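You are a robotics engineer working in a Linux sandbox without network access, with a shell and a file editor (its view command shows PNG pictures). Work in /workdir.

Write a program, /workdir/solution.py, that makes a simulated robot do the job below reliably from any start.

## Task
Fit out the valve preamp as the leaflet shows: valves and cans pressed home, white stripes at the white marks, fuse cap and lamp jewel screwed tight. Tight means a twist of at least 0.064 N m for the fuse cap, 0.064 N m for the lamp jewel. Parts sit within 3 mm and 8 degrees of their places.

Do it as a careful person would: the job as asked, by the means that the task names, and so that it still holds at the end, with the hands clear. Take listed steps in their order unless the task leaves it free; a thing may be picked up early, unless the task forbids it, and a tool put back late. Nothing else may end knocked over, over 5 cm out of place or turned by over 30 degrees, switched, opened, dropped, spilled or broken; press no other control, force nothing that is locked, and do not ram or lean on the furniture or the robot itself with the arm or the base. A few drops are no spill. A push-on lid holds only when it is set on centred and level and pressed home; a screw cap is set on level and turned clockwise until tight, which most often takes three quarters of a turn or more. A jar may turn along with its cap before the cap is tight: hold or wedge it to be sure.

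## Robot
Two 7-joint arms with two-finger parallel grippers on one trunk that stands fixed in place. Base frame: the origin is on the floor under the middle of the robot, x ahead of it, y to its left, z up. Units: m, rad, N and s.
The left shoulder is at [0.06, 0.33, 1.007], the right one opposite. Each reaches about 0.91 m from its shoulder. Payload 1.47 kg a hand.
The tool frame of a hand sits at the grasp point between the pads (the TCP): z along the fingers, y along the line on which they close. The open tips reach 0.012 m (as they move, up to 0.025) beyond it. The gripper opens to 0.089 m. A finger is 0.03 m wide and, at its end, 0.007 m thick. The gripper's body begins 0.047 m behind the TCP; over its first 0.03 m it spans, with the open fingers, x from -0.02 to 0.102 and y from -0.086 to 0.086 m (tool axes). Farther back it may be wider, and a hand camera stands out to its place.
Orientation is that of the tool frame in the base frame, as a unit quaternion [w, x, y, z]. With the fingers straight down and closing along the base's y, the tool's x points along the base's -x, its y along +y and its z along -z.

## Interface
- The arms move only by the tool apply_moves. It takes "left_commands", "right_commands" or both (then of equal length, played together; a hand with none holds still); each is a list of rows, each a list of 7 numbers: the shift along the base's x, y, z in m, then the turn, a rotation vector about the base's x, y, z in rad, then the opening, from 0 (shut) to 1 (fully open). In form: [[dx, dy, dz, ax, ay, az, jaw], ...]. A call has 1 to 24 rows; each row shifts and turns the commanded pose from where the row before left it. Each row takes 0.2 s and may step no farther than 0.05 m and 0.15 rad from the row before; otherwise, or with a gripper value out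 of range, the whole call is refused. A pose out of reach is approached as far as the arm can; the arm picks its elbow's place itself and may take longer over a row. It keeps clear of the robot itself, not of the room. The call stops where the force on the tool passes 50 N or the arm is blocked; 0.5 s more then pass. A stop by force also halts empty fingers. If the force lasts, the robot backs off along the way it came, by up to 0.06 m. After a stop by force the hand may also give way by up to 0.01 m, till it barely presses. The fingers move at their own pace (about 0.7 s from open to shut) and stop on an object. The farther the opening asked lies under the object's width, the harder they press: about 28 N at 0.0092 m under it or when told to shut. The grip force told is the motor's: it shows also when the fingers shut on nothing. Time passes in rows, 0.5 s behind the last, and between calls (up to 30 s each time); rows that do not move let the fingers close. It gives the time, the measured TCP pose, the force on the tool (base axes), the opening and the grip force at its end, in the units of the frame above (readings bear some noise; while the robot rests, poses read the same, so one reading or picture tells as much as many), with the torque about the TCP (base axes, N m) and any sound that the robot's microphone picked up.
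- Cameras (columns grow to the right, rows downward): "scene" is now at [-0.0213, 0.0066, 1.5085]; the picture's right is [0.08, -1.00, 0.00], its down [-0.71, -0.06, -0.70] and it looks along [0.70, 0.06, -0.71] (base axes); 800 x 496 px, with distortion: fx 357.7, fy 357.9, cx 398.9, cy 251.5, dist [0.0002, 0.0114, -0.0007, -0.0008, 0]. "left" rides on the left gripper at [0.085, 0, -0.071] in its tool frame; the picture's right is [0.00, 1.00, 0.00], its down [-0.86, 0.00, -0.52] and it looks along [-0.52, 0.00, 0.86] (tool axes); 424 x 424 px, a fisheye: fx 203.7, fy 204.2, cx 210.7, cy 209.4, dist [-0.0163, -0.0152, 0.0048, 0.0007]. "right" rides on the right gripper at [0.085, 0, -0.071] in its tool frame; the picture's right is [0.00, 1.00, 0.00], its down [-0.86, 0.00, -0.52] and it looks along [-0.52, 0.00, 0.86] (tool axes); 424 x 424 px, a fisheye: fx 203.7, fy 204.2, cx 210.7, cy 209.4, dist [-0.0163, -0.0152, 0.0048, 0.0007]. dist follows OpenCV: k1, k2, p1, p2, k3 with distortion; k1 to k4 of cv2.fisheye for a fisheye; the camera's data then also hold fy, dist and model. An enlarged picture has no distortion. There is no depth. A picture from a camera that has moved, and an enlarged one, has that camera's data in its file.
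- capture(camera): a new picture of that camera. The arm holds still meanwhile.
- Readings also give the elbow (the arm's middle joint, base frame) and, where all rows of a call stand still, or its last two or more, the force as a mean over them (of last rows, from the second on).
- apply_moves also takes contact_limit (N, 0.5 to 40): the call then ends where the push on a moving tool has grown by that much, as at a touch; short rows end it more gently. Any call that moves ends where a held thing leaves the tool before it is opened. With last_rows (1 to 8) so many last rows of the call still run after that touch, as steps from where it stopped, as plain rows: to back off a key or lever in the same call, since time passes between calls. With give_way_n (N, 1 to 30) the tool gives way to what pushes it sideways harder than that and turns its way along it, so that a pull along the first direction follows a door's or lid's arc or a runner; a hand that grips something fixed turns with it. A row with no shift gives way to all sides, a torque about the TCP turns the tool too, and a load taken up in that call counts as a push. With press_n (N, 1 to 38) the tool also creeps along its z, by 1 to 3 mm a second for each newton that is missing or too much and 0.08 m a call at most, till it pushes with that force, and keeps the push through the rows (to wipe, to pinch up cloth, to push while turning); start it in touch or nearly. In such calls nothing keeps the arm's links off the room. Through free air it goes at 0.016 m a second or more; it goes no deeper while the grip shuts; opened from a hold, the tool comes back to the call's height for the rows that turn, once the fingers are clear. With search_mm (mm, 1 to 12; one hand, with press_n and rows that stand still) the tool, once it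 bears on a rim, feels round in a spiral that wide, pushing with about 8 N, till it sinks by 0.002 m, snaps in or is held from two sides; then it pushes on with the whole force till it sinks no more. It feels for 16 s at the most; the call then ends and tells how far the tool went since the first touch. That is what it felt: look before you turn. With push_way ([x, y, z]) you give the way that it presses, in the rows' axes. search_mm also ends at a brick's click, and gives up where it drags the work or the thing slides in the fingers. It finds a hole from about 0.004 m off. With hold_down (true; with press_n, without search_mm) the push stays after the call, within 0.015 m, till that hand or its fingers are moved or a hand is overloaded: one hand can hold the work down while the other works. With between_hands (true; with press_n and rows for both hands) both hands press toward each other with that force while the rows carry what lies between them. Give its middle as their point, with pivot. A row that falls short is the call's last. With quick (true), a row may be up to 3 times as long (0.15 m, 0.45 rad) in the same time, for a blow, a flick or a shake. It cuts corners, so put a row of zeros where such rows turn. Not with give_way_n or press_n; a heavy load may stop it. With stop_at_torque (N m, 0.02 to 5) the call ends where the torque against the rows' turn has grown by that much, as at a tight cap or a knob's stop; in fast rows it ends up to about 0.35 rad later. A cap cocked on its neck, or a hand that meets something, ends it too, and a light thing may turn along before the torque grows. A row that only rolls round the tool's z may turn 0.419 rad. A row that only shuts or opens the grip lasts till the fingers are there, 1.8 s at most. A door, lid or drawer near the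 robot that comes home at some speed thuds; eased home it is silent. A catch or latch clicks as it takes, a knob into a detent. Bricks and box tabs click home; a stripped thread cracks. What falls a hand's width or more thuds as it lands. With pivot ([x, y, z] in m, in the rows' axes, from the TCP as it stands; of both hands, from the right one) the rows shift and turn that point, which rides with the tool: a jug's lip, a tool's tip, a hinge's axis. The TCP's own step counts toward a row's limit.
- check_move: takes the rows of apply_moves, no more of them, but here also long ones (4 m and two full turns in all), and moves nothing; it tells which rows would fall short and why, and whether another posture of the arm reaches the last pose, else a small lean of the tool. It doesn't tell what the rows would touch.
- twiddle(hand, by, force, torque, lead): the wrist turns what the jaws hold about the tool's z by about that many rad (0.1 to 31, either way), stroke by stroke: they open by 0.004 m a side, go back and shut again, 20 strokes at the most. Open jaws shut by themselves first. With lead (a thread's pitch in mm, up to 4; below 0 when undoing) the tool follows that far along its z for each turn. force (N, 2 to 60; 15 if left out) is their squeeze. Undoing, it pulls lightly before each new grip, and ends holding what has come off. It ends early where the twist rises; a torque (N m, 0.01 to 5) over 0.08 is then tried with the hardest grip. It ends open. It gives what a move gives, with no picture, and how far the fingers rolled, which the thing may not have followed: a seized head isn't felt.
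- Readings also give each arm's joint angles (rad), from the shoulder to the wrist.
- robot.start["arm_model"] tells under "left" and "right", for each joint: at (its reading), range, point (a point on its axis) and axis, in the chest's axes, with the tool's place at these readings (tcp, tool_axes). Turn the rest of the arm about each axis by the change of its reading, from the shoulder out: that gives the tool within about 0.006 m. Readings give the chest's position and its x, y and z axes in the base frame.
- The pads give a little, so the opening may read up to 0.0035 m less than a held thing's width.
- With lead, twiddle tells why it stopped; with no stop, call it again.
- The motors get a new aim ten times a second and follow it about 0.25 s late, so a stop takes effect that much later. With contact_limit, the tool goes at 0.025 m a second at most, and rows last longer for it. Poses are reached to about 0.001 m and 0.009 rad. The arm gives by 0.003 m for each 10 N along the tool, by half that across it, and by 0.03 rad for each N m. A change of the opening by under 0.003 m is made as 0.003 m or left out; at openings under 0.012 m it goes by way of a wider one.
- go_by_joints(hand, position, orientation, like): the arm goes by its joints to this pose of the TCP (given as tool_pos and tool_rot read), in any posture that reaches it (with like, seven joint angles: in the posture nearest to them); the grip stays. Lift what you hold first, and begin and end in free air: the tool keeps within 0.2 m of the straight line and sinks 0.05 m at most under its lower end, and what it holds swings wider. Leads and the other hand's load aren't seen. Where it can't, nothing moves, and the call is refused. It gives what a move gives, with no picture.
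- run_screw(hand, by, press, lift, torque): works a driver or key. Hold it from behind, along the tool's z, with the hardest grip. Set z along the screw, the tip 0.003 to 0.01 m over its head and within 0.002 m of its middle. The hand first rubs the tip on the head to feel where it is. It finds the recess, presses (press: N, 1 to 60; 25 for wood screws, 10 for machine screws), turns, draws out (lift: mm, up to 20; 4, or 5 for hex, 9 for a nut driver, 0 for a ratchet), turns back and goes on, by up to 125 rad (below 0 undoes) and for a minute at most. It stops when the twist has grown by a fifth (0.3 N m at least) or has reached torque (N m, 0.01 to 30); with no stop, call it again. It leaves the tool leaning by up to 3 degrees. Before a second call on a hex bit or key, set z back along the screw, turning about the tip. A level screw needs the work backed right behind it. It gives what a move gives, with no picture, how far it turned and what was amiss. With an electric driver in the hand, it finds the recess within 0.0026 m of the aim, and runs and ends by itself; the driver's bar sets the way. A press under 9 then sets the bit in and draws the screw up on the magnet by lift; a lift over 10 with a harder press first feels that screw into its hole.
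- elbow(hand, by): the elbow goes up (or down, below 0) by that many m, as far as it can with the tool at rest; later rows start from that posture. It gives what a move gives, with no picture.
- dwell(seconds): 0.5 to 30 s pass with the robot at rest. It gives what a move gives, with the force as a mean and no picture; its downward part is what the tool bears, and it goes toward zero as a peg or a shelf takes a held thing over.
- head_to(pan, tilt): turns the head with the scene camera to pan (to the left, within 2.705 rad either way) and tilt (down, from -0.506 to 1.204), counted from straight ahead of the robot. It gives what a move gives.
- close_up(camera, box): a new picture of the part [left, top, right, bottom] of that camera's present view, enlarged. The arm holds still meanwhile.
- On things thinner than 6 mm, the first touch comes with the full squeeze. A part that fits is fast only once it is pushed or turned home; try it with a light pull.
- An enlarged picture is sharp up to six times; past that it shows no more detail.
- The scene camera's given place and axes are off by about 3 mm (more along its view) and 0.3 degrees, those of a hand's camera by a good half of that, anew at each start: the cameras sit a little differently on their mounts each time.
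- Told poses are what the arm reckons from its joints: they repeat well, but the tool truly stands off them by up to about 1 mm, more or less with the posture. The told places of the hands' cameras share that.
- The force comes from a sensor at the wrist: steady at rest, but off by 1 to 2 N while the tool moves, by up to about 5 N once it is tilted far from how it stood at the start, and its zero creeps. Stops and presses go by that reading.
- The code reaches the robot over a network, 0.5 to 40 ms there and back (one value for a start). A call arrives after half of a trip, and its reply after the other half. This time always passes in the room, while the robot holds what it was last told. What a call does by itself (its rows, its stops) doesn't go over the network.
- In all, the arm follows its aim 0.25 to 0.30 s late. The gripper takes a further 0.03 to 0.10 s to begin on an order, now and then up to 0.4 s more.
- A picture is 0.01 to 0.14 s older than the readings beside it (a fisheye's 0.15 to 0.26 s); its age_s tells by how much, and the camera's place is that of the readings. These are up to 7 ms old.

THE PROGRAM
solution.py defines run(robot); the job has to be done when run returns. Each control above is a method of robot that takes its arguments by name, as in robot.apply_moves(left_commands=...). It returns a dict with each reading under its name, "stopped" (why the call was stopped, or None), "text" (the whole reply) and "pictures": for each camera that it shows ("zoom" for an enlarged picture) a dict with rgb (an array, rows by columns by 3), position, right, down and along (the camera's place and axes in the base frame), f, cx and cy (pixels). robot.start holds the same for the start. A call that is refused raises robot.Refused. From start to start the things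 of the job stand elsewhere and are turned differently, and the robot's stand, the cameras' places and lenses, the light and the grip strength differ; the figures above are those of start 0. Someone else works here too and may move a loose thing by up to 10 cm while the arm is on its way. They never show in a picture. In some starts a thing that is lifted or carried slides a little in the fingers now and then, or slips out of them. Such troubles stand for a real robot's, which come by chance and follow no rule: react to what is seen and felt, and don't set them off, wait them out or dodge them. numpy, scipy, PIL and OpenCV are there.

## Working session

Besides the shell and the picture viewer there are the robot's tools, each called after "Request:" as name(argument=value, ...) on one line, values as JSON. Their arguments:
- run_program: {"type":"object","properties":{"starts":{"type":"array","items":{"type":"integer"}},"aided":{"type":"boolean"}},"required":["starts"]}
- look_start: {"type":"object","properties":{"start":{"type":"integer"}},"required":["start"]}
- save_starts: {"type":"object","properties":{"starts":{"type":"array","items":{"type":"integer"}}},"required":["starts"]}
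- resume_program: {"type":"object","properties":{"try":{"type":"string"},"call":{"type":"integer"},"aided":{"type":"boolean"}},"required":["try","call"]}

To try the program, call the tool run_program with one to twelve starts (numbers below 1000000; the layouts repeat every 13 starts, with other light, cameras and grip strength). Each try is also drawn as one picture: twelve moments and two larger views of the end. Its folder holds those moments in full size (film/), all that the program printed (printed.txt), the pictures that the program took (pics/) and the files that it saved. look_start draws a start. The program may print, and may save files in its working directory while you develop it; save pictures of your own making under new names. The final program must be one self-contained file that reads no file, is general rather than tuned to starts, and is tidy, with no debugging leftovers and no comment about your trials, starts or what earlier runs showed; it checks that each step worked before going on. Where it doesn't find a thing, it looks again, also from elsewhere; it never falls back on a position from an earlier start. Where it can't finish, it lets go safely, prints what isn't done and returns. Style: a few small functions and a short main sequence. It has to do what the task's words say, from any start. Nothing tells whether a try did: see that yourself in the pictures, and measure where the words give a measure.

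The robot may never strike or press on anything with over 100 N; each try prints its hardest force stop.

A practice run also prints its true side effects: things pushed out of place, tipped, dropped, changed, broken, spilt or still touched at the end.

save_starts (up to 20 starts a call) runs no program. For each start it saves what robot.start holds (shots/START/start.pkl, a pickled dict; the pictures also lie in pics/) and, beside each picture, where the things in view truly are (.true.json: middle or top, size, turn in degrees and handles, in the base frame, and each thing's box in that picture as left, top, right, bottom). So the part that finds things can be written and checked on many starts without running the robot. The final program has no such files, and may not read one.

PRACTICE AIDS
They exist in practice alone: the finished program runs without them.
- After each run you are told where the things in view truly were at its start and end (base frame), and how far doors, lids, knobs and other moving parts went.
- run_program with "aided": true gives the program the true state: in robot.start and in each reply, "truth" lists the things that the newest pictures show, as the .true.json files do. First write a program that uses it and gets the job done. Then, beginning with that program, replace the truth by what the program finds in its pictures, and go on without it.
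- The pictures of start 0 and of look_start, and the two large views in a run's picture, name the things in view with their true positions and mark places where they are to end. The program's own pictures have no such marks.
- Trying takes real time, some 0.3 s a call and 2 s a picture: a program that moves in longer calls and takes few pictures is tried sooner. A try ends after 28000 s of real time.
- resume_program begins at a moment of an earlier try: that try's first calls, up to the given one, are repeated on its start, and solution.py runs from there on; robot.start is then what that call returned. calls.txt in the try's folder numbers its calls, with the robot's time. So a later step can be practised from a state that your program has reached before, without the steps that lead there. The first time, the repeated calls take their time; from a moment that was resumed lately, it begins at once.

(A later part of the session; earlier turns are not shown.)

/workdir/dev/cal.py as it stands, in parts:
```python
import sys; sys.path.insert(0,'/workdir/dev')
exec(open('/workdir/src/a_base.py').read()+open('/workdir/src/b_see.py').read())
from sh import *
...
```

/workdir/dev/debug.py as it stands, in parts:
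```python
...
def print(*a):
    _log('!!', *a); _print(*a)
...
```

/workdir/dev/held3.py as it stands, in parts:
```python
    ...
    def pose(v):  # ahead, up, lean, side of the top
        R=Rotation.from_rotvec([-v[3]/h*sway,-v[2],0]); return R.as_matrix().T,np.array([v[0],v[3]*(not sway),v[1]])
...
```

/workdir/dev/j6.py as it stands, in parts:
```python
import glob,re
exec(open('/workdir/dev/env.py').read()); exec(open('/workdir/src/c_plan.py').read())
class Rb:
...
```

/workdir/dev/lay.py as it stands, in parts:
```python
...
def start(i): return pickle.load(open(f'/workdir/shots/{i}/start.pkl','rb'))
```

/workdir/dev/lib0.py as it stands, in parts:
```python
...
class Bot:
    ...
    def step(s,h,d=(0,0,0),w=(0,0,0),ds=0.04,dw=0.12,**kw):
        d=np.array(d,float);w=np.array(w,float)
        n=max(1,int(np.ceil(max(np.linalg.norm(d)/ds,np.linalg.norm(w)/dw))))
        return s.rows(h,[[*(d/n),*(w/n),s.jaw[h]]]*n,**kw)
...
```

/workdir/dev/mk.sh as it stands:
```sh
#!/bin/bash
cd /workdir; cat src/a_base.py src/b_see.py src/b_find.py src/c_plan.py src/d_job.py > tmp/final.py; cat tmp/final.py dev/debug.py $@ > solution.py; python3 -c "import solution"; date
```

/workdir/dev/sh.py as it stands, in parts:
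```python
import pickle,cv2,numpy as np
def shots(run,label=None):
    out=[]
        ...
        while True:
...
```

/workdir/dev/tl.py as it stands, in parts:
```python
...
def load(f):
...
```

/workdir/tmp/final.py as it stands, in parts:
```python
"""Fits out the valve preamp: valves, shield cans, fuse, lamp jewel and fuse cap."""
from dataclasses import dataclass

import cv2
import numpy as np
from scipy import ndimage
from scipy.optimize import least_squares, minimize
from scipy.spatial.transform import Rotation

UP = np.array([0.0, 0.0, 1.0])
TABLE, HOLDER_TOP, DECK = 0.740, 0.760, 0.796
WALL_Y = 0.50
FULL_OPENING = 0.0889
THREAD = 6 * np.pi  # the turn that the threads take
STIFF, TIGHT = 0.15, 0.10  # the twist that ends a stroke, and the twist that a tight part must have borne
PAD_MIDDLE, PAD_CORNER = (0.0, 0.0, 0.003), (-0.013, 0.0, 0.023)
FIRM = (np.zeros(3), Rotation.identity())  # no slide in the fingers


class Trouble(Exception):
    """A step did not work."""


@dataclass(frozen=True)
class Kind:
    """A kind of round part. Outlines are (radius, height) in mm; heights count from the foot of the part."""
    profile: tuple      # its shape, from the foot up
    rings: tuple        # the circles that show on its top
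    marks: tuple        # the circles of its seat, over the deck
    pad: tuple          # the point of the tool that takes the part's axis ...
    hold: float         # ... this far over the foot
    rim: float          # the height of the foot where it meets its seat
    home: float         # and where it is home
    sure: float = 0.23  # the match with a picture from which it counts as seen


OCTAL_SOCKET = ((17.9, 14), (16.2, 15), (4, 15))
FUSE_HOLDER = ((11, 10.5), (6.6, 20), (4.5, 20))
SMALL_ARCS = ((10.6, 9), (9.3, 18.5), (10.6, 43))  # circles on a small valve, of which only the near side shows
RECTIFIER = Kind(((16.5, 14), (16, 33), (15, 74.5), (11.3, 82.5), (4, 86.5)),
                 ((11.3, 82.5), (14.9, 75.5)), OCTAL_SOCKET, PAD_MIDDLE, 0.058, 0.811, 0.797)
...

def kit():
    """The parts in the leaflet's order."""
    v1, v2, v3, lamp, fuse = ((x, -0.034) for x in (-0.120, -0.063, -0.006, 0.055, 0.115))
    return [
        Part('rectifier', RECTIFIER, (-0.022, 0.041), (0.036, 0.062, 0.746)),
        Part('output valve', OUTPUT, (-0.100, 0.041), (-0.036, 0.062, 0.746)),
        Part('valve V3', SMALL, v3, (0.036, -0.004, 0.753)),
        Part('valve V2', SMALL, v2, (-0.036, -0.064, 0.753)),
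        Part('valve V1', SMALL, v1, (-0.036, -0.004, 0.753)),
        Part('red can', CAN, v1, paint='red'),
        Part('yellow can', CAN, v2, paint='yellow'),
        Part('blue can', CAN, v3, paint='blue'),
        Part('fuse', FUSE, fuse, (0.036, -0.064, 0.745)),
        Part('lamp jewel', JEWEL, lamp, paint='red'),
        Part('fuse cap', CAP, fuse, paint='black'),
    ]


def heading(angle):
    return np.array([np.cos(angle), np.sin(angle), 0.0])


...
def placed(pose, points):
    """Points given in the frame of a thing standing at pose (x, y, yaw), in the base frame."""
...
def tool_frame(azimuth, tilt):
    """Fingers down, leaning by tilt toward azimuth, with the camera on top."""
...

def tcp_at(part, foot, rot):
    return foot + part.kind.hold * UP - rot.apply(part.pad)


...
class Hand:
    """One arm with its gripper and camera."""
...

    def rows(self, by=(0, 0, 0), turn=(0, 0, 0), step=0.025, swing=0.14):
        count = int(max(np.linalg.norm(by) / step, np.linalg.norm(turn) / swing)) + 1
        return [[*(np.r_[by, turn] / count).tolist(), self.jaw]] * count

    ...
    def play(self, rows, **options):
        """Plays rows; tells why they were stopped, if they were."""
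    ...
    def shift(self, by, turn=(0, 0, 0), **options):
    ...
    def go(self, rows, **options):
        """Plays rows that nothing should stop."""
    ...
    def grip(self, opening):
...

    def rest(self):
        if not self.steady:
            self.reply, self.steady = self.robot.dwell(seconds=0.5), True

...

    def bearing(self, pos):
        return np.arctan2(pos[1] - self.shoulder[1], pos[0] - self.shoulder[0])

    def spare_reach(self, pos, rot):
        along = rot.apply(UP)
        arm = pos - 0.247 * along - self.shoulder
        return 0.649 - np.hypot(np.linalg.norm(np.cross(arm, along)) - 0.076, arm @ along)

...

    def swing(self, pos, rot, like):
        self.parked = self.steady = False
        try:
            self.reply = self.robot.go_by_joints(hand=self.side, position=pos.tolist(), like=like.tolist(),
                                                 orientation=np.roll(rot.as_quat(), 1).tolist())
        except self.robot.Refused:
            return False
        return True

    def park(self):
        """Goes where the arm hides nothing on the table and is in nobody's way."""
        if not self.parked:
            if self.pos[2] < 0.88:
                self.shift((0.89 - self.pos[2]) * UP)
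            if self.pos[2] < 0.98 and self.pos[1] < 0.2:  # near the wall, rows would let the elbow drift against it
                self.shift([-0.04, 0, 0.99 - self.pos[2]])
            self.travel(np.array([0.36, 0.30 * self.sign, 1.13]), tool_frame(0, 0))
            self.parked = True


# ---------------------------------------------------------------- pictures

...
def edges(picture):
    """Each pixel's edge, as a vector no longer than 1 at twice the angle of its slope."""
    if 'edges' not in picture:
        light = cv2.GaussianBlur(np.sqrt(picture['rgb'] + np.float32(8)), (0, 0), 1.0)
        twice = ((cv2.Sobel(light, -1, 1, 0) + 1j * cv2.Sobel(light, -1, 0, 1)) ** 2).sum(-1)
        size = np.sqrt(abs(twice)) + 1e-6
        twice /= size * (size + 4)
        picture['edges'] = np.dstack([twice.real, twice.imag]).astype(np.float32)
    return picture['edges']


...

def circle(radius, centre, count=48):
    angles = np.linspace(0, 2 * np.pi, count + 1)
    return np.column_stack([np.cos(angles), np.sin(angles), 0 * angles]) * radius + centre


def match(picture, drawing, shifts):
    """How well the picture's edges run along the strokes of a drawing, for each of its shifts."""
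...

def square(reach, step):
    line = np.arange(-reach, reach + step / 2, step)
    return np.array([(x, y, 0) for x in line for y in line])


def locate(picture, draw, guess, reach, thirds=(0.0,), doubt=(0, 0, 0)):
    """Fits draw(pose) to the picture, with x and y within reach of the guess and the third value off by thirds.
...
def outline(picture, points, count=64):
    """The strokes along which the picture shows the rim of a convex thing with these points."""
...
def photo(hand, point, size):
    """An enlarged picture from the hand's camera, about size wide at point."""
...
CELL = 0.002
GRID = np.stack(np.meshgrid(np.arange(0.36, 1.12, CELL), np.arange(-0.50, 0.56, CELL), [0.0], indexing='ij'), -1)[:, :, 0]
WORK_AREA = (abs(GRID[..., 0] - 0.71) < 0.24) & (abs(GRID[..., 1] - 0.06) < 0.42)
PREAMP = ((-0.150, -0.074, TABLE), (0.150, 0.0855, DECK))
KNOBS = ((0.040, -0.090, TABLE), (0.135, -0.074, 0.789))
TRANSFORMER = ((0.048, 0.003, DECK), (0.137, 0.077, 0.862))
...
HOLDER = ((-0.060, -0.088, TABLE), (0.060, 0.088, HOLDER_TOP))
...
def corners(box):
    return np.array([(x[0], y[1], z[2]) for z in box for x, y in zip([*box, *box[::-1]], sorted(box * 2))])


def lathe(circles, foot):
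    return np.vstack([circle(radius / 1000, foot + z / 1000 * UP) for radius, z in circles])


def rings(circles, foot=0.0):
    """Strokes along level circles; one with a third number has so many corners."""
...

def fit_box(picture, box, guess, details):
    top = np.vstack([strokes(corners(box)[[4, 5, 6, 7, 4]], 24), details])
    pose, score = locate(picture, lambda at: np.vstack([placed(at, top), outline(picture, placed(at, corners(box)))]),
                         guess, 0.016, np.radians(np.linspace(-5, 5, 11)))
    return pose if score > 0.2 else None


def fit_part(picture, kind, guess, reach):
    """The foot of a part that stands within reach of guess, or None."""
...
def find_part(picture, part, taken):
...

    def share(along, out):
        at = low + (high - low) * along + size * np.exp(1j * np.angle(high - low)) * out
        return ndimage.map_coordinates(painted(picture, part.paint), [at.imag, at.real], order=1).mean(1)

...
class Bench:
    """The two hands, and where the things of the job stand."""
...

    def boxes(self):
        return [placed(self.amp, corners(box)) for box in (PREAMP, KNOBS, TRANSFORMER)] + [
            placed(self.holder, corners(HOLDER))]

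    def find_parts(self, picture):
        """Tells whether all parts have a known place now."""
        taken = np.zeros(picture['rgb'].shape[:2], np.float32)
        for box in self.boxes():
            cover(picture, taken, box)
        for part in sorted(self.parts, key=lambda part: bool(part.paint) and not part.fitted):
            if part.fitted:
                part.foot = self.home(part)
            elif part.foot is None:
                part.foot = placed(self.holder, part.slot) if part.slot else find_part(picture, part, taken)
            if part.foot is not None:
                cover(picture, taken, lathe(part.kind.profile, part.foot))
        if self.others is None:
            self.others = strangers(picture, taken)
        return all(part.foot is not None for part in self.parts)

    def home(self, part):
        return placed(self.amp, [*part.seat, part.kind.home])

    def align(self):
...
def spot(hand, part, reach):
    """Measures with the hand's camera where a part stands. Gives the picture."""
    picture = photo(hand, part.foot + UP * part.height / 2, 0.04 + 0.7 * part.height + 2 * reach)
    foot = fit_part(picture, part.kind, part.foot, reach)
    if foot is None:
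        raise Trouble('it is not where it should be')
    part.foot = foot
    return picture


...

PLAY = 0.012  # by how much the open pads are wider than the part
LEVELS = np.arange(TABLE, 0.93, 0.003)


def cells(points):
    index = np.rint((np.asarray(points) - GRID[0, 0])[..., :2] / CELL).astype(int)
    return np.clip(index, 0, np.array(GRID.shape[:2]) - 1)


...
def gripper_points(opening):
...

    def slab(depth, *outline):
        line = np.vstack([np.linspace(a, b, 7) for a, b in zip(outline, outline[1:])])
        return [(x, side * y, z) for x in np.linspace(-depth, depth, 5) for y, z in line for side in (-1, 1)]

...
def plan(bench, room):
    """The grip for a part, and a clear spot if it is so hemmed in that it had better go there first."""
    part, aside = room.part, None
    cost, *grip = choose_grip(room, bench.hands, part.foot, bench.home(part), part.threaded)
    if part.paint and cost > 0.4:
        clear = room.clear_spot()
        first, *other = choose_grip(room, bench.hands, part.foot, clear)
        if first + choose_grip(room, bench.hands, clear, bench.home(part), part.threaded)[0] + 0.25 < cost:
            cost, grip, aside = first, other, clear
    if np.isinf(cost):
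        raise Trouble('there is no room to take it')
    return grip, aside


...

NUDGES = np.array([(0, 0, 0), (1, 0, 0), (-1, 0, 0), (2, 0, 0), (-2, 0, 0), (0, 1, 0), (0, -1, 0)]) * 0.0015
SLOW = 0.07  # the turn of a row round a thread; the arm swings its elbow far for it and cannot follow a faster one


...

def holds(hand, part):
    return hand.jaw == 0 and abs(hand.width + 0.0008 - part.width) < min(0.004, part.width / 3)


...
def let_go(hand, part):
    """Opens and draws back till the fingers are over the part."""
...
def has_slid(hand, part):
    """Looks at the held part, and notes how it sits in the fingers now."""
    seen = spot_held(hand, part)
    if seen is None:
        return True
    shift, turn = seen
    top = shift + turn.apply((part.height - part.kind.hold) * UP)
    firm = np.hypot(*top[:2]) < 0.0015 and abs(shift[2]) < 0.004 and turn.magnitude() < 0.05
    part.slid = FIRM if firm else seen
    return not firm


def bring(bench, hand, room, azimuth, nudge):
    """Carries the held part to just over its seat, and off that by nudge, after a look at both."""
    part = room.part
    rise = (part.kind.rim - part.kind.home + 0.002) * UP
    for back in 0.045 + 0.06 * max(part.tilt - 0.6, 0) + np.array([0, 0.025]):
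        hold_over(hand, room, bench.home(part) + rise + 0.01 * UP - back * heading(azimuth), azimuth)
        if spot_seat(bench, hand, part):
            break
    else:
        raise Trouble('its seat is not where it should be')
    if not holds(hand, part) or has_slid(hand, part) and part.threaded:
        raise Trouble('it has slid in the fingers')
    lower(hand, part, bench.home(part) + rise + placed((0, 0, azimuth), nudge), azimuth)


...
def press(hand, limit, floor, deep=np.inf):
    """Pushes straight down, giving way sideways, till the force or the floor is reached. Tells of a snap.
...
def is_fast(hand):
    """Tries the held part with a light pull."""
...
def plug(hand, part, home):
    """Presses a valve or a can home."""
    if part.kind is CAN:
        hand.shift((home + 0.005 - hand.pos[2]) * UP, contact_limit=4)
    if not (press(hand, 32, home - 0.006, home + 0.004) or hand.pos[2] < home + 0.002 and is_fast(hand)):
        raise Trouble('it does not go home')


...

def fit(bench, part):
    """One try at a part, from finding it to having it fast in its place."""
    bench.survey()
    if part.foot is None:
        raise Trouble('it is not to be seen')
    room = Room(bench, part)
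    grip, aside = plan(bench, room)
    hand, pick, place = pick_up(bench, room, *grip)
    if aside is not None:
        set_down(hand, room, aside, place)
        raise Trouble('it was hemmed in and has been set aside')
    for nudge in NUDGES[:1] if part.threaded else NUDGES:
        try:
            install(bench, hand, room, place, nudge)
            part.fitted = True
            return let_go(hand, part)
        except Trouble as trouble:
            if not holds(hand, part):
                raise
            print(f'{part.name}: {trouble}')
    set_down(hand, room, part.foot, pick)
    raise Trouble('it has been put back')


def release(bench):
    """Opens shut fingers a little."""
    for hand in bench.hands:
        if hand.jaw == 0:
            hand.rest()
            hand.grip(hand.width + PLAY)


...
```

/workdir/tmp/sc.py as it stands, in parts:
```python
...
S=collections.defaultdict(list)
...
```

```bash
cd /workdir; cat >> tmp/sc.py <<'E'
print()
for k in [('valve','take1'),('can','seat'),('output valve','take2'),('lamp jewel','seat')]:
    print(k,[f'{a}@{b[:3]}/{b[9:]}' for a,b in S[k][:34]])
E
python3 tmp/sc.py | tail -4; grep -A6 "== valve V3" runs/033_start55/log.txt | cut -c1-170; cat dev/view.py
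```

```text
('valve', 'take1') ['0.09@023/9', '0.1@023/9', '0.11@023/9', '0.12@023/9', '0.12@023/9', '0.14@024/23', '0.15@023/9', '0.15@024/25', '0.15@024/29', '0.17@023/9', '0.17@024/23', '0.17@024/25', '0.17@024/25', '0.17@024/29', '0.17@024/29', '0.18@023/9', '0.18@023/9', '0.18@024/23', '0.18@024/24', '0.18@024/29', '0.19@024/22', '0.19@024/22', '0.19@024/22', '0.19@024/23', '0.19@024/24', '0.19@024/24', '0.2@024/22', '0.2@024/25', '0.21@024/24', '0.26@033/55', '0.28@027/47', '0.3@023/7', '0.3@025/38', '0.3@027/43']
('can', 'seat') ['0.19@025/36', '0.2@025/36', '0.2@025/36', '0.2@025/36', '0.2@025/36', '0.27@025/36', '0.27@025/36', '0.27@025/36', '0.28@025/36', '0.29@025/36', '0.35@025/40', '0.36@025/35', '0.36@025/39', '0.36@027/49', '0.36@033/45', '0.36@033/48', '0.37@025/38', '0.37@027/48', '0.38@025/36', '0.39@023/10', '0.39@025/41', '0.39@027/46', '0.41@027/45', '0.41@027/49', '0.42@033/43', '0.42@033/53', '0.43@025/35', '0.43@027/43', '0.43@033/54', '0.43@033/56', '0.44@023/12', '0.44@025/41', '0.44@027/51', '0.45@025/39']
('output valve', 'take2') ['0.28@027/43', '0.29@023/9', '0.29@025/41', '0.3@023/9', '0.31@023/8', '0.32@024/29', '0.32@027/46', '0.33@023/7', '0.33@024/28', '0.33@033/52', '0.33@033/53', '0.34@023/8', '0.34@023/8', '0.34@024/23', '0.34@024/27', '0.34@024/29', '0.34@027/52', '0.35@024/22', '0.35@024/29', '0.35@025/36', '0.35@027/48', '0.35@027/49', '0.35@033/55', '0.35@033/56', '0.36@023/8', '0.36@025/35', '0.36@025/42', '0.36@027/51', '0.36@033/43', '0.36@033/55', '0.37@024/26', '0.37@025/38', '0.37@025/39', '0.37@025/42']
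('lamp jewel', 'seat') ['0.35@027/51', '0.37@027/43', '0.37@027/43', '0.39@027/45', '0.4@027/46', '0.42@027/44', '0.43@027/52', '0.44@027/48', '0.45@027/47', '0.45@027/49', '0.5@027/45', '0.57@026/4', '0.58@025/42', '0.58@026/4', '0.59@026/10', '0.6@025/38', '0.6@026/10', '0.6@033/43', '0.6@033/52', '0.61@025/37', '0.61@033/48', '0.61@033/53', '0.61@033/56', '0.62@025/39', '0.62@032/50', '0.63@033/55', '0.66@026/11', '0.69@033/45', '0.71@026/2', '0.72@025/41', '0.72@026/2', '0.72@033/54', '0.75@023/8', '0.76@025/36']
 263.7 == valve V3 call 230
 267.0   survey amp [ 0.7821 -0.043  -1.6005] holder [ 0.6942  0.2597 -0.9304] [('red', [662.0, -156.0]), ('yellow', [632.0, -224.0]), ('blue', [628.0, 9.0]), ('lamp', [5
 267.0   grip left [ 30.  -9. -28.] 
 275.2    take fit score 0.26 [-2.6 -0. ] TRUE-is [ 0.1 -1.4  0. ] tilt 0 yaw -53.0
 279.7    take fit score 0.41 [-0.3 -0.1] TRUE-is [ 0.4 -1.3  0. ] tilt 0 yaw -53.0
 286.3   seat score 0.74 [ 0.1 -0.4]
 286.3   held [ 0.   1.6 -0.  -0. ] score 0.44 w 0.0209 ('TRUE', array([ 0. , -0.7,  1.1]), 'tilt', 1, 'yaw-amp', 20)
import sys; sys.path.insert(0,'/workdir/dev')
from sh import *
run,labels,cols,cell=sys.argv[1],sys.argv[2].split(','),int(sys.argv[3]),int(sys.argv[4])
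ims=[];n=[]
for r in run.split(','):
  for s in shots(r,labels):
    if len(sys.argv)>5 and not any(k in (s.get('part') or '') for k in sys.argv[5].split(',')): continue
    ims.append(s['picture']['rgb']); n.append(f"{r[-2:]} {s['n']} {s['label']} {s.get('part')}")
sheet(ims,cols,cell,n)
```

```bash
cd /workdir; cat dev/sh.py; python3 dev/view.py 033_start55,033_start48 take/spot 6 260 "valve V"
```

```text
import pickle,cv2,numpy as np
def shots(run,label=None):
    out=[]
    with open(f'/workdir/runs/{run}/shots.pkl','rb') as f:
        while True:
            try: s=pickle.load(f)
            except EOFError: break
            out+= s if isinstance(s,list) else [s]
    for i,s in enumerate(out): s['n']=i; s['run']=run; s['truth']=s['reply'].get('truth') or []
    out=[s for s in out if label is None or s['label'] in label]
    for s in out: s['picture']['rgb']=cv2.imdecode(s['picture']['rgb'],1)
    return out
def sheet(ims,cols,cell,names=None,out='/workdir/tmp/m.png'):
    o=[]
    for k,im in enumerate(ims):
        s=cell/max(im.shape[:2]); im=cv2.resize(np.ascontiguousarray(im[...,::-1]),None,fx=s,fy=s,interpolation=cv2.INTER_AREA if s<1 else cv2.INTER_CUBIC)
        if names: cv2.putText(im,names[k],(3,13),0,0.42,(0,255,255),1)
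        o.append(im)
    H=max(i.shape[0] for i in o); o=[cv2.copyMakeBorder(i,0,H-i.shape[0],0,cell-i.shape[1],0) for i in o]
    while len(o)%cols: o.append(np.zeros_like(o[0]))
    cv2.imwrite(out,np.vstack([np.hstack(o[i:i+cols]) for i in range(0,len(o),cols)]))
```

View /workdir/tmp/m.png

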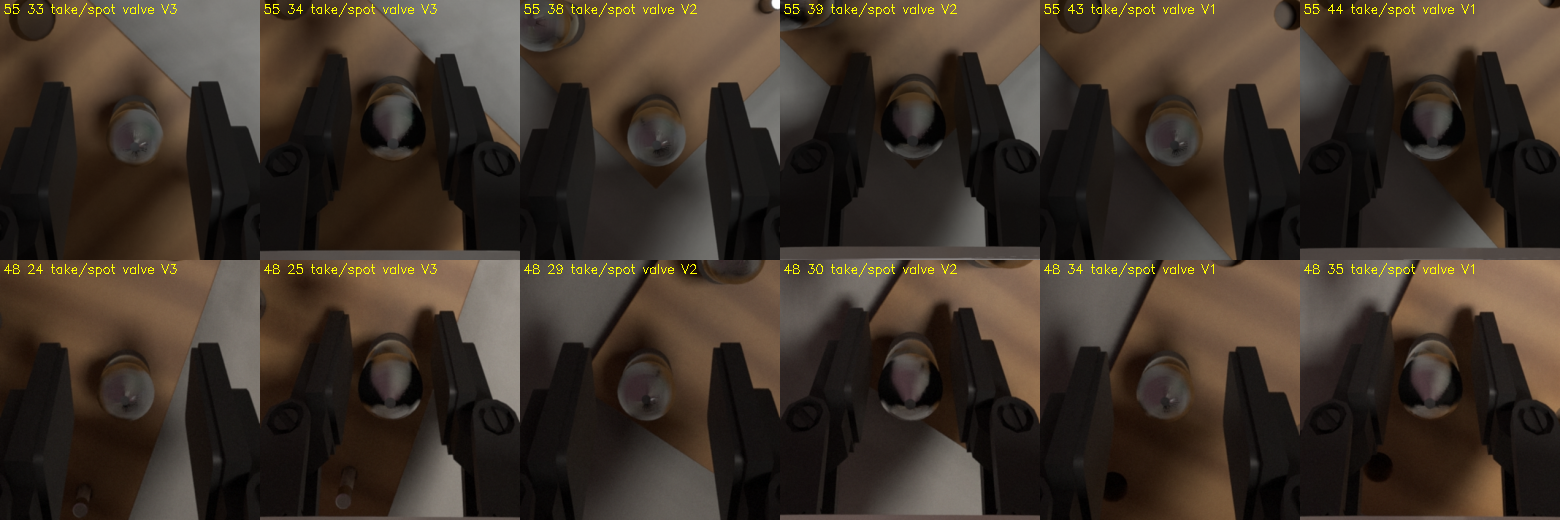

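```bash
cd /workdir; nproc; cat > dev/gain.py <<'E'
import sys,glob,collections; sys.path[:0]=['/workdir/dev','/workdir/tmp']
from sh import *
import final as F
from multiprocessing import Pool
KIND={p.name:p for p in F.kit()}
TN={'rectifier':'rectifier valve','valve V1':'small valve','valve V2':'small valve','valve V3':'small valve','red can':'shield can','blue can':'shield can','yellow can':'shield can'}
def job(run):
    out=[]; last=None
    for s in shots(run,['take/spot']):
        p=KIND[s['part']]; k=p.kind
        T=[t for t in s['truth'] if t['name']==TN.get(p.name,p.name)]
        if not T: continue
        t=min(T,key=lambda t:np.linalg.norm(np.array(t['centre'][:2])-s['foot'][:2]))
        true=np.r_[t['centre'][:2],s['foot'][2]]
        if np.linalg.norm(true-s['foot'])>.01 or t['tilt']>3: continue
        second=s['reply']['pos'][2]<true[2]+p.height+.012
        r=[]
        for gain in (None,100):
            pic=dict(s['picture'])
            if gain: pic['rgb']=pic['rgb']*np.float32(gain/pic['rgb'].mean())
            d=np.vstack([F.outline(pic,F.lathe(k.profile,true))-true,F.rings(k.rings)])
            foot,sc=F.locate(pic,lambda at:d+at,true,0.004)
            sh=F.square(.03,.0005); sh=sh[np.hypot(sh[:,0],sh[:,1])>p.width*.8+.002]
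            null=F.match(pic,d+foot,sh).max() if len(sh) else 0
            r+=[sc,null,1000*np.linalg.norm(foot-true)]
        out.append((TN.get(p.name,p.name),second,run,s['picture']['rgb'].mean(),*r))
    return out
if __name__=='__main__':
    runs=[d.split('/')[-1] for d in sorted(glob.glob('/workdir/runs/02[57]*')+glob.glob('/workdir/runs/03[23]*'))]
    S=collections.defaultdict(list)
    with Pool(4) as P:
        for o in P.map(job,runs):
            for x in o: S[x[:2]].append(x[3:])
    np.set_printoptions(precision=2,suppress=True)
    for k,v in sorted(S.items()):
        v=np.array(v); print(k,len(v),'mean',np.percentile(v[:,0],[0,50,100]),'| sc',np.percentile(v[:,1],[0,10,50]),'null',np.percentile(v[:,2],[50,100]),'err',v[:,3].max().round(1),'| sc',np.percentile(v[:,4],[0,10,50]),'null',np.percentile(v[:,5],[50,100]),'err',v[:,6].max().round(1))
E
time python3 dev/gain.py
```

```text
2
('fuse', np.False_) 52 mean [37.4  48.26 65.49] | sc [0.51 0.55 0.62] null [0.2  0.26] err 1.8 | sc [0.59 0.63 0.69] null [0.23 0.31] err 1.8
('fuse cap', np.False_) 27 mean [44.04 66.7  83.99] | sc [0.4  0.54 0.66] null [0.1  0.12] err 1.3 | sc [0.46 0.59 0.7 ] null [0.11 0.14] err 1.3
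('fuse cap', np.True_) 27 mean [37.73 58.84 78.44] | sc [0.45 0.5  0.64] null [0.11 0.14] err 1.1 | sc [0.5  0.56 0.69] null [0.13 0.16] err 1.2
('lamp jewel', np.False_) 32 mean [51.44 70.63 94.33] | sc [0.75 0.77 0.78] null [0.11 0.17] err 1.9 | sc [0.75 0.79 0.81] null [0.12 0.19] err 1.9
('lamp jewel', np.True_) 32 mean [42.99 63.15 80.66] | sc [0.71 0.73 0.76] null [0.11 0.15] err 1.7 | sc [0.74 0.76 0.79] null [0.12 0.16] err 1.7
('output valve', np.False_) 66 mean [50.81 61.03 73.72] | sc [0.4  0.42 0.47] null [0.07 0.14] err 2.2 | sc [0.46 0.47 0.52] null [0.08 0.16] err 2.2
('output valve', np.True_) 66 mean [45.76 58.78 88.94] | sc [0.28 0.34 0.39] null [0.07 0.13] err 3.7 | sc [0.31 0.39 0.44] null [0.07 0.15] err 3.7
('rectifier valve', np.False_) 80 mean [46.72 59.43 78.68] | sc [0.44 0.47 0.51] null [0.11 0.15] err 2.2 | sc [0.48 0.52 0.56] null [0.12 0.17] err 2.2
('rectifier valve', np.True_) 80 mean [45.86 56.54 76.05] | sc [0.33 0.4  0.46] null [0.13 0.17] err 2.7 | sc [0.38 0.45 0.52] null [0.14 0.19] err 2.7
('shield can', np.False_) 80 mean [45.56 65.69 94.22] | sc [0.54 0.66 0.73] null [0.08 0.1 ] err 1.8 | sc [0.61 0.7  0.77] null [0.08 0.11] err 1.8
('shield can', np.True_) 80 mean [49.28 61.85 82.75] | sc [0.52 0.63 0.7 ] null [0.08 0.13] err 1.6 | sc [0.6  0.68 0.75] null [0.09 0.16] err 1.6
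('small valve', np.False_) 78 mean [41.06 51.45 63.7 ] | sc [0.26 0.32 0.4 ] null [0.19 0.24] err 1.5 | sc [0.31 0.37 0.46] null [0.21 0.28] err 1.5
('small valve', np.True_) 78 mean [44.04 51.14 66.63] | sc [0.39 0.41 0.45] null [0.15 0.19] err 1.6 | sc [0.45 0.46 0.51] null [0.17 0.22] err 1.6
real	1m12.395s
user	1m56.346s
sys	0m22.942s
```

```bash
cd /workdir; rm -rf tmp/src_033; cp -r src tmp/src_033; cp tmp/final.py tmp/final_033.py; python3 - <<'E'
import re
def sub(f, *pairs):
    p='/workdir/src/'+f; s=open(p).read()
    for a,b in pairs:
        assert s.count(a)==1,(f,a,s.count(a))
        s=s.replace(a,b)
    open(p,'w').write(s)

s=open('/workdir/src/a_base.py').read()
head=s[:s.index('def kit():')]
sub('a_base.py',(head,'''"""Fits out the valve preamp: valves, shield cans, fuse, lamp jewel and fuse cap.

For each part, in the leaflet's order: survey the table, plan a grip that clears its neighbours, measure the part and
its seat with the hand's camera, and press or screw it home by feel. Units are m, rad and N unless noted.
"""
from dataclasses import dataclass
from functools import partial

import cv2
import numpy as np
from scipy import ndimage
from scipy.optimize import least_squares, minimize
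from scipy.spatial.transform import Rotation

UP = np.array([0.0, 0.0, 1.0])
TABLE, HOLDER_TOP, DECK = 0.740, 0.760, 0.796
WALL_Y = 0.50
FULL_OPENING = 0.0889
PLAY = 0.012  # by how much the open pads are wider than the part
PAD_MIDDLE, PAD_CORNER = (0.0, 0.0, 0.003), (-0.013, 0.0, 0.023)  # in the tool's axes
FIRM = (np.zeros(3), Rotation.identity())  # no slide in the fingers


class Trouble(Exception):
    """A step did not work."""


# ---------------------------------------------------------------- the kit

@dataclass(frozen=True)
class Kind:
    """A kind of round part. Circles are (radius, height) in mm; heights count from the foot of the part."""
    profile: tuple      # its shape, from the foot up
    rings: tuple        # the circles that show on its top
    marks: tuple        # the circles of its seat, over the deck
    pad: tuple          # the point of the tool that takes the part's axis ...
    hold: float         # ... this far over the foot,
    width: float        # where it is this wide
    rim: float          # the height of the foot where it meets its seat
    home: float         # and where it is home
    sure: float = 0.23  # the match with a picture from which it counts as seen


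OCTAL_SOCKET = ((17.9, 14), (16.2, 15), (4, 15))
SMALL_SOCKET = ((12.4, 8), (10.7, 9), (1.5, 9))
FUSE_HOLDER = ((11, 10.5), (6.6, 20), (4.5, 20))
LAMP_HOLDER = ((10.1, 3, 6), (6.2, 7))
SMALL_ARCS = ((10.6, 9), (9.3, 18.5), (10.6, 43))  # circles on a small valve, of which only the near side shows
RECTIFIER = Kind(((16.5, 14), (16, 33), (15, 74.5), (11.3, 82.5), (4, 86.5)), ((11.3, 82.5), (14.9, 75.5)),
                 OCTAL_SOCKET, PAD_MIDDLE, hold=0.058, width=0.030, rim=0.811, home=0.797)
OUTPUT = Kind(((16.5, 14), (16.5, 33), (22.1, 61.5), (20.2, 73), (14.6, 95), (11.3, 102.5), (4, 106.5)),
              ((11.3, 102.5), (14.4, 95.5)),
              OCTAL_SOCKET, PAD_MIDDLE, hold=0.067, width=0.0442, rim=0.811, home=0.797)
SMALL = Kind(((10.4, 7.5), (10.7, 46.5), (1.6, 58)), ((1.6, 58),),
             SMALL_SOCKET, PAD_MIDDLE, hold=0.039, width=0.0214, rim=0.805, home=0.798)
CAN = Kind(((15, 0), (15, 62.5), (13.6, 64)), ((13.5, 64), (6.9, 64)),
           (), PAD_MIDDLE, hold=0.047, width=0.030, rim=0.856, home=0.796, sure=0.3)
FUSE = Kind(((3.1, 15), (3.1, 31.5), (2.6, 32)), ((2.7, 32),),
            FUSE_HOLDER, PAD_CORNER, hold=0.020, width=0.0062, rim=0.816, home=0.796, sure=0.45)
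JEWEL = Kind(((10, 0), (10.5, 17.5), (4, 25)), ((10.6, 17.5), (9.1, 18)),
             LAMP_HOLDER, PAD_CORNER, hold=0.0065, width=0.021, rim=0.817, home=0.799, sure=0.42)
CAP = Kind(((10.9, 0), (10.9, 25), (10, 27)), ((10, 27),),
           FUSE_HOLDER, PAD_CORNER, hold=0.0065, width=0.0218, rim=0.828, home=0.806, sure=0.3)


@dataclass(eq=False)
class Part:
    """One part of the kit, and what is known of it."""
    name: str
    kind: Kind
    seat: tuple         # its place on the preamp
    slot: tuple = None  # its hole in the holder, with the height of its foot there
    paint: str = None   # the colour by which a loose part is found
    foot: np.ndarray = None
    fitted: bool = False
    tilt: float = 0.0   # of the tool as it took the part
    slid: tuple = FIRM  # how it has shifted and turned in the fingers since, as the tool would hold it at azimuth 0

    width = property(lambda self: self.kind.width)
    height = property(lambda self: self.kind.profile[-1][1] / 1000)
    pad = property(lambda self: self.kind.pad + tool_frame(0, self.tilt).inv().apply(self.slid[0]))
    keyed = property(lambda self: self.kind in (RECTIFIER, OUTPUT))
    threaded = property(lambda self: self.kind in (JEWEL, CAP))


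'''),
('''def heading(angle):''','''# ---------------------------------------------------------------- geometry

def heading(angle):'''),
('''def tcp_at(part, foot, rot):
''','''def tcp_at(part, foot, rot):
    """Where the TCP is when the tool, turned by rot, holds the part with its foot at foot."""
'''),
('''step=0.025, swing=0.14):
''','''step=0.025, swing=0.14):
        """Equal rows for a shift and a turn, none longer than step and swing."""
'''),
('''    def rest(self):
''','''    def rest(self):
        """Lets the arm settle, so that pictures and readings agree."""
'''),
('''    def bearing(self, pos):
''','''    def bearing(self, pos):
        """The azimuth of pos as seen from the shoulder."""
'''),
('''    def spare_reach(self, pos, rot):
''','''    def spare_reach(self, pos, rot):
        """How much farther the arm could stretch than to this pose."""
'''),
('''    def swing(self, pos, rot, like):
''','''    def swing(self, pos, rot, like):
        """Goes to a pose in the posture nearest to like, unless that is refused."""
'''),
('''    def park(self):
''','''    def roll_over(self):
        """Rolls the hand half a turn toward the middle of its range, which brings its camera to the front."""
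        roll = self.reply[self.side + '_joint angles'][6]
        self.play(self.rows(turn=-np.sign(roll) * self.sign * np.pi * UP, swing=0.4))

    def park(self):
'''))

sub('b_see.py',
('''        light = cv2.GaussianBlur(np.sqrt(picture['rgb'] + np.float32(8)), (0, 0), 1.0)
''','''        rgb = picture['rgb'].astype(np.float32)
        light = cv2.GaussianBlur(np.sqrt(100 * rgb / rgb.mean() + 8), (0, 0), 1.0)
'''),
('''def circle(radius, centre, count=48):
''','''def circle(radius, centre, count=48):
    """Points round a level circle, the first and the last the same."""
'''),
('''def square(reach, step):
''','''def square(reach, step):
    """A level grid of shifts."""
'''))

sub('b_find.py',
('''GRID = np.stack(np.meshgrid(np.arange(0.36, 1.12, CELL), np.arange(-0.50, 0.56, CELL), [0.0], indexing='ij'), -1)[:, :, 0]
''','''GRID = np.array([[(x, y, 0.0) for y in np.arange(-0.50, 0.56, CELL)] for x in np.arange(0.36, 1.12, CELL)])
'''),
('''PREAMP = ((-0.150,''','''# Boxes, by two opposite corners, in the frame of the preamp or the holder.
PREAMP = ((-0.150,'''),
('''    return np.array([(x[0], y[1], z[2]) for z in box for x, y in zip([*box, *box[::-1]], sorted(box * 2))])
''','''    """The corners of a box: round its bottom, and then round its top."""
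    (left, front, bottom), (right, back, top) = box
    round_it = (left, front), (right, front), (right, back), (left, back)
    return np.array([(x, y, z) for z in (bottom, top) for x, y in round_it])
'''),
('''def lathe(circles, foot):
''','''def lathe(circles, foot):
    """Points on a round thing with this profile."""
'''),
('''def fit_box(picture, box, guess, details):
''','''def fit_box(picture, box, guess, details):
    """The pose of a box that stands near guess and has these strokes on it, or None."""
'''),
('''    def share(along, out):
''','''    def share(along, out):
        """The share of paint at points so far along the part's axis and so many radii out from it."""
'''),
('''    def boxes(self):
        return [placed(self.amp, corners(box)) for box in (PREAMP, KNOBS, TRANSFORMER)] + [
            placed(self.holder, corners(HOLDER))]
''','''    def boxes(self):
        """The corners of the boxes that the preamp and the holder are made of."""
        preamp = [placed(self.amp, corners(box)) for box in (PREAMP, KNOBS, TRANSFORMER)]
        return preamp + [placed(self.holder, corners(HOLDER))]
'''),
('''        """Tells whether all parts have a known place now."""
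''','''        """Looks for the parts that have no known place yet. Tells whether all have one now."""
'''),
('''    def home(self, part):
''','''    def home(self, part):
        """Where the part's foot is to end."""
'''),
('''    """Measures with the hand's camera where a part stands. Gives the picture."""
    picture = photo(hand, part.foot + UP * part.height / 2, 0.04 + 0.7 * part.height + 2 * reach)
    foot = fit_part(picture, part.kind, part.foot, reach)
    if foot is None:
        raise Trouble('it is not where it should be')
    part.foot = foot
    return picture
''','''    """Measures with the hand's camera where a part stands, from farther back if need be. Gives the picture."""
    for back in (0, 0.03):
        if back:
            hand.go(hand.rows(hand.rot.apply(-back * UP)))
        picture = photo(hand, part.foot + UP * part.height / 2, 0.04 + 0.7 * part.height + 2 * reach)
        foot = fit_part(picture, part.kind, part.foot, reach)
        if foot is not None:
            part.foot = foot
            return picture
    raise Trouble('it is not where it should be')
'''))

sub('c_plan.py',
('''PLAY = 0.012  # by how much the open pads are wider than the part
''',''),
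('''def cells(points):
''','''def cells(points):
    """The row and the column of the grid under each point."""
'''),
('''    def slab(depth, *outline):
        line = np.vstack([np.linspace(a, b, 7) for a, b in zip(outline, outline[1:])])
''','''    def slab(depth, *path):
        line = np.vstack([np.linspace(a, b, 7) for a, b in zip(path, path[1:])])
'''),
('''        raise Trouble('there is no room to take it')
    return grip, aside
''','''        raise Trouble('there is no room to take it')
    return grip, aside
'''))

s=open('/workdir/src/d_job.py').read()
tail=s[s.index('def release(bench):'):]
sub('d_job.py',
('''NUDGES = np.array([(0, 0, 0), (1, 0, 0), (-1, 0, 0), (2, 0, 0), (-2, 0, 0), (0, 1, 0), (0, -1, 0)]) * 0.0015
SLOW = 0.07  # the turn of a row round a thread; the arm swings its elbow far for it and cannot follow a faster one
''','''# The offsets, ahead and to the left, at which a part is offered to a hole, one after the other.
NUDGES = np.array([(0, 0, 0), (1, 0, 0), (-1, 0, 0), (2, 0, 0), (-2, 0, 0), (0, 1, 0), (0, -1, 0)]) * 0.0015
THREAD = 6 * np.pi  # the turn that the threads take
STIFF, TIGHT = 0.15, 0.10  # N m: the twist that ends a stroke, and the twist that a tight part must have borne
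SLOW = 0.07  # the turn of a row round a thread; the arm swings its elbow far for it and cannot follow a faster one
'''),
('''def holds(hand, part):
''','''def holds(hand, part):
    """Whether the shut fingers are as far apart as the part is wide."""
'''),
('''    """Looks at the held part, and notes how it sits in the fingers now."""
''','''    """Looks at the held part and notes how it sits in the fingers now. Tells whether that has changed."""
'''),
('''    for back in 0.045 + 0.06 * max(part.tilt - 0.6, 0) + np.array([0, 0.025]):
''','''    clear = 0.045 + 0.06 * max(part.tilt - 0.6, 0)  # from this far back the held part does not hide its seat
    for back in (clear, clear + 0.025):
'''),
('''    if not holds(hand, part) or has_slid(hand, part) and part.threaded:
''','''    if not holds(hand, part) or (has_slid(hand, part) and part.threaded):
'''),
('''    if not (press(hand, 32, home - 0.006, home + 0.004) or hand.pos[2] < home + 0.002 and is_fast(hand)):
''','''    snapped = press(hand, 32, home - 0.006, home + 0.004)
    if not (snapped or (hand.pos[2] < home + 0.002 and is_fast(hand))):
'''),
('''def fit(bench, part):
''','''# ---------------------------------------------------------------- the job

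def fit(bench, part):
'''),
('''            part.fitted = True
            return let_go(hand, part)
''','''            part.fitted = True
            let_go(hand, part)
            return
'''),
(tail,'''def release(hand):
    """Sets what the hand still holds down on whatever is under it, and opens shut fingers a little."""
    if hand.jaw == 0:
        hand.rest()
        if hand.width > 0.003:
            hand.shift(min(TABLE + 0.02 - hand.pos[2], 0) * UP, contact_limit=3)
        hand.grip(hand.width + PLAY)


def insist(bench, name, step):
    """Tries a step till it works, five times at the most. Tells whether it did."""
    for _ in range(5):
        try:
            step()
            return True
        except (Trouble, bench.robot.Refused) as trouble:
            print(f'{name}: {trouble}')
            for hand in bench.hands:
                release(hand)
    return False


def run(robot):
    bench = Bench(robot)
    for hand in bench.hands:
        hand.roll_over()
    if insist(bench, 'first look', bench.align):
        for part in bench.parts:
            if not insist(bench, part.name, partial(fit, bench, part)):
                break
    insist(bench, 'parking', bench.park)
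    missing = [part.name for part in bench.parts if not part.fitted]
    print('Not done: ' + ', '.join(missing) if missing else 'Done.')
'''))
E
bash dev/mk.sh; awk 'length>120{print FILENAME": "FNR}' tmp/final.py; wc -l tmp/final.py; python3 - <<'E'
import sys,pickle,glob,types,numpy as np,ast,re
sys.path.insert(0,'/workdir/tmp')
import final as N, final_033 as O
assert np.array_equal(N.GRID,O.GRID)
for b in (N.PREAMP,N.KNOBS,N.TRANSFORMER,N.LEAFLET,N.HOLDER,((0.47, -0.36, .74), (0.95, 0.48, 0.86))): assert np.array_equal(N.corners(b),O.corners(b))
for a,b in zip(N.kit(),O.kit()):
    assert abs(a.width-b.width)<1e-9,(a.name)
    for k in ('profile','rings','marks','pad','hold','rim','home','sure'): assert getattr(a.kind,k)==getattr(b.kind,k),(a.name,k)
d=[]
for s in range(0,33,2):
    r=types.SimpleNamespace(start=pickle.load(open(f'/workdir/shots/{s}/start.pkl','rb')))
    for side in ('left','right'): d.append(N.Hand(r,side).mount-O.Hand(r,side).mount)
print('mount diff mm',np.abs(d).max(0)*1000, N.edges(dict(r.start['pictures']['left'])).dtype)
src=open('/workdir/tmp/final.py').read()
for n in re.findall(r'def (\w+)',src)+re.findall(r'^([A-Z_]+)\b',src,re.M)+re.findall(r'^    (\w+) = property',src,re.M):
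    if len(re.findall(r'\b'+n+r'\b',src))<2: print('unused',n)
E
```

```text
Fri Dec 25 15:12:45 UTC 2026
1118 tmp/final.py
mount diff mm [0.10585002 0.0675901  0.21293008] float32
```

```bash
cd /workdir; bash dev/mk.sh dev/inject.py
```

```text
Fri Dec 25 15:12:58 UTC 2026
```

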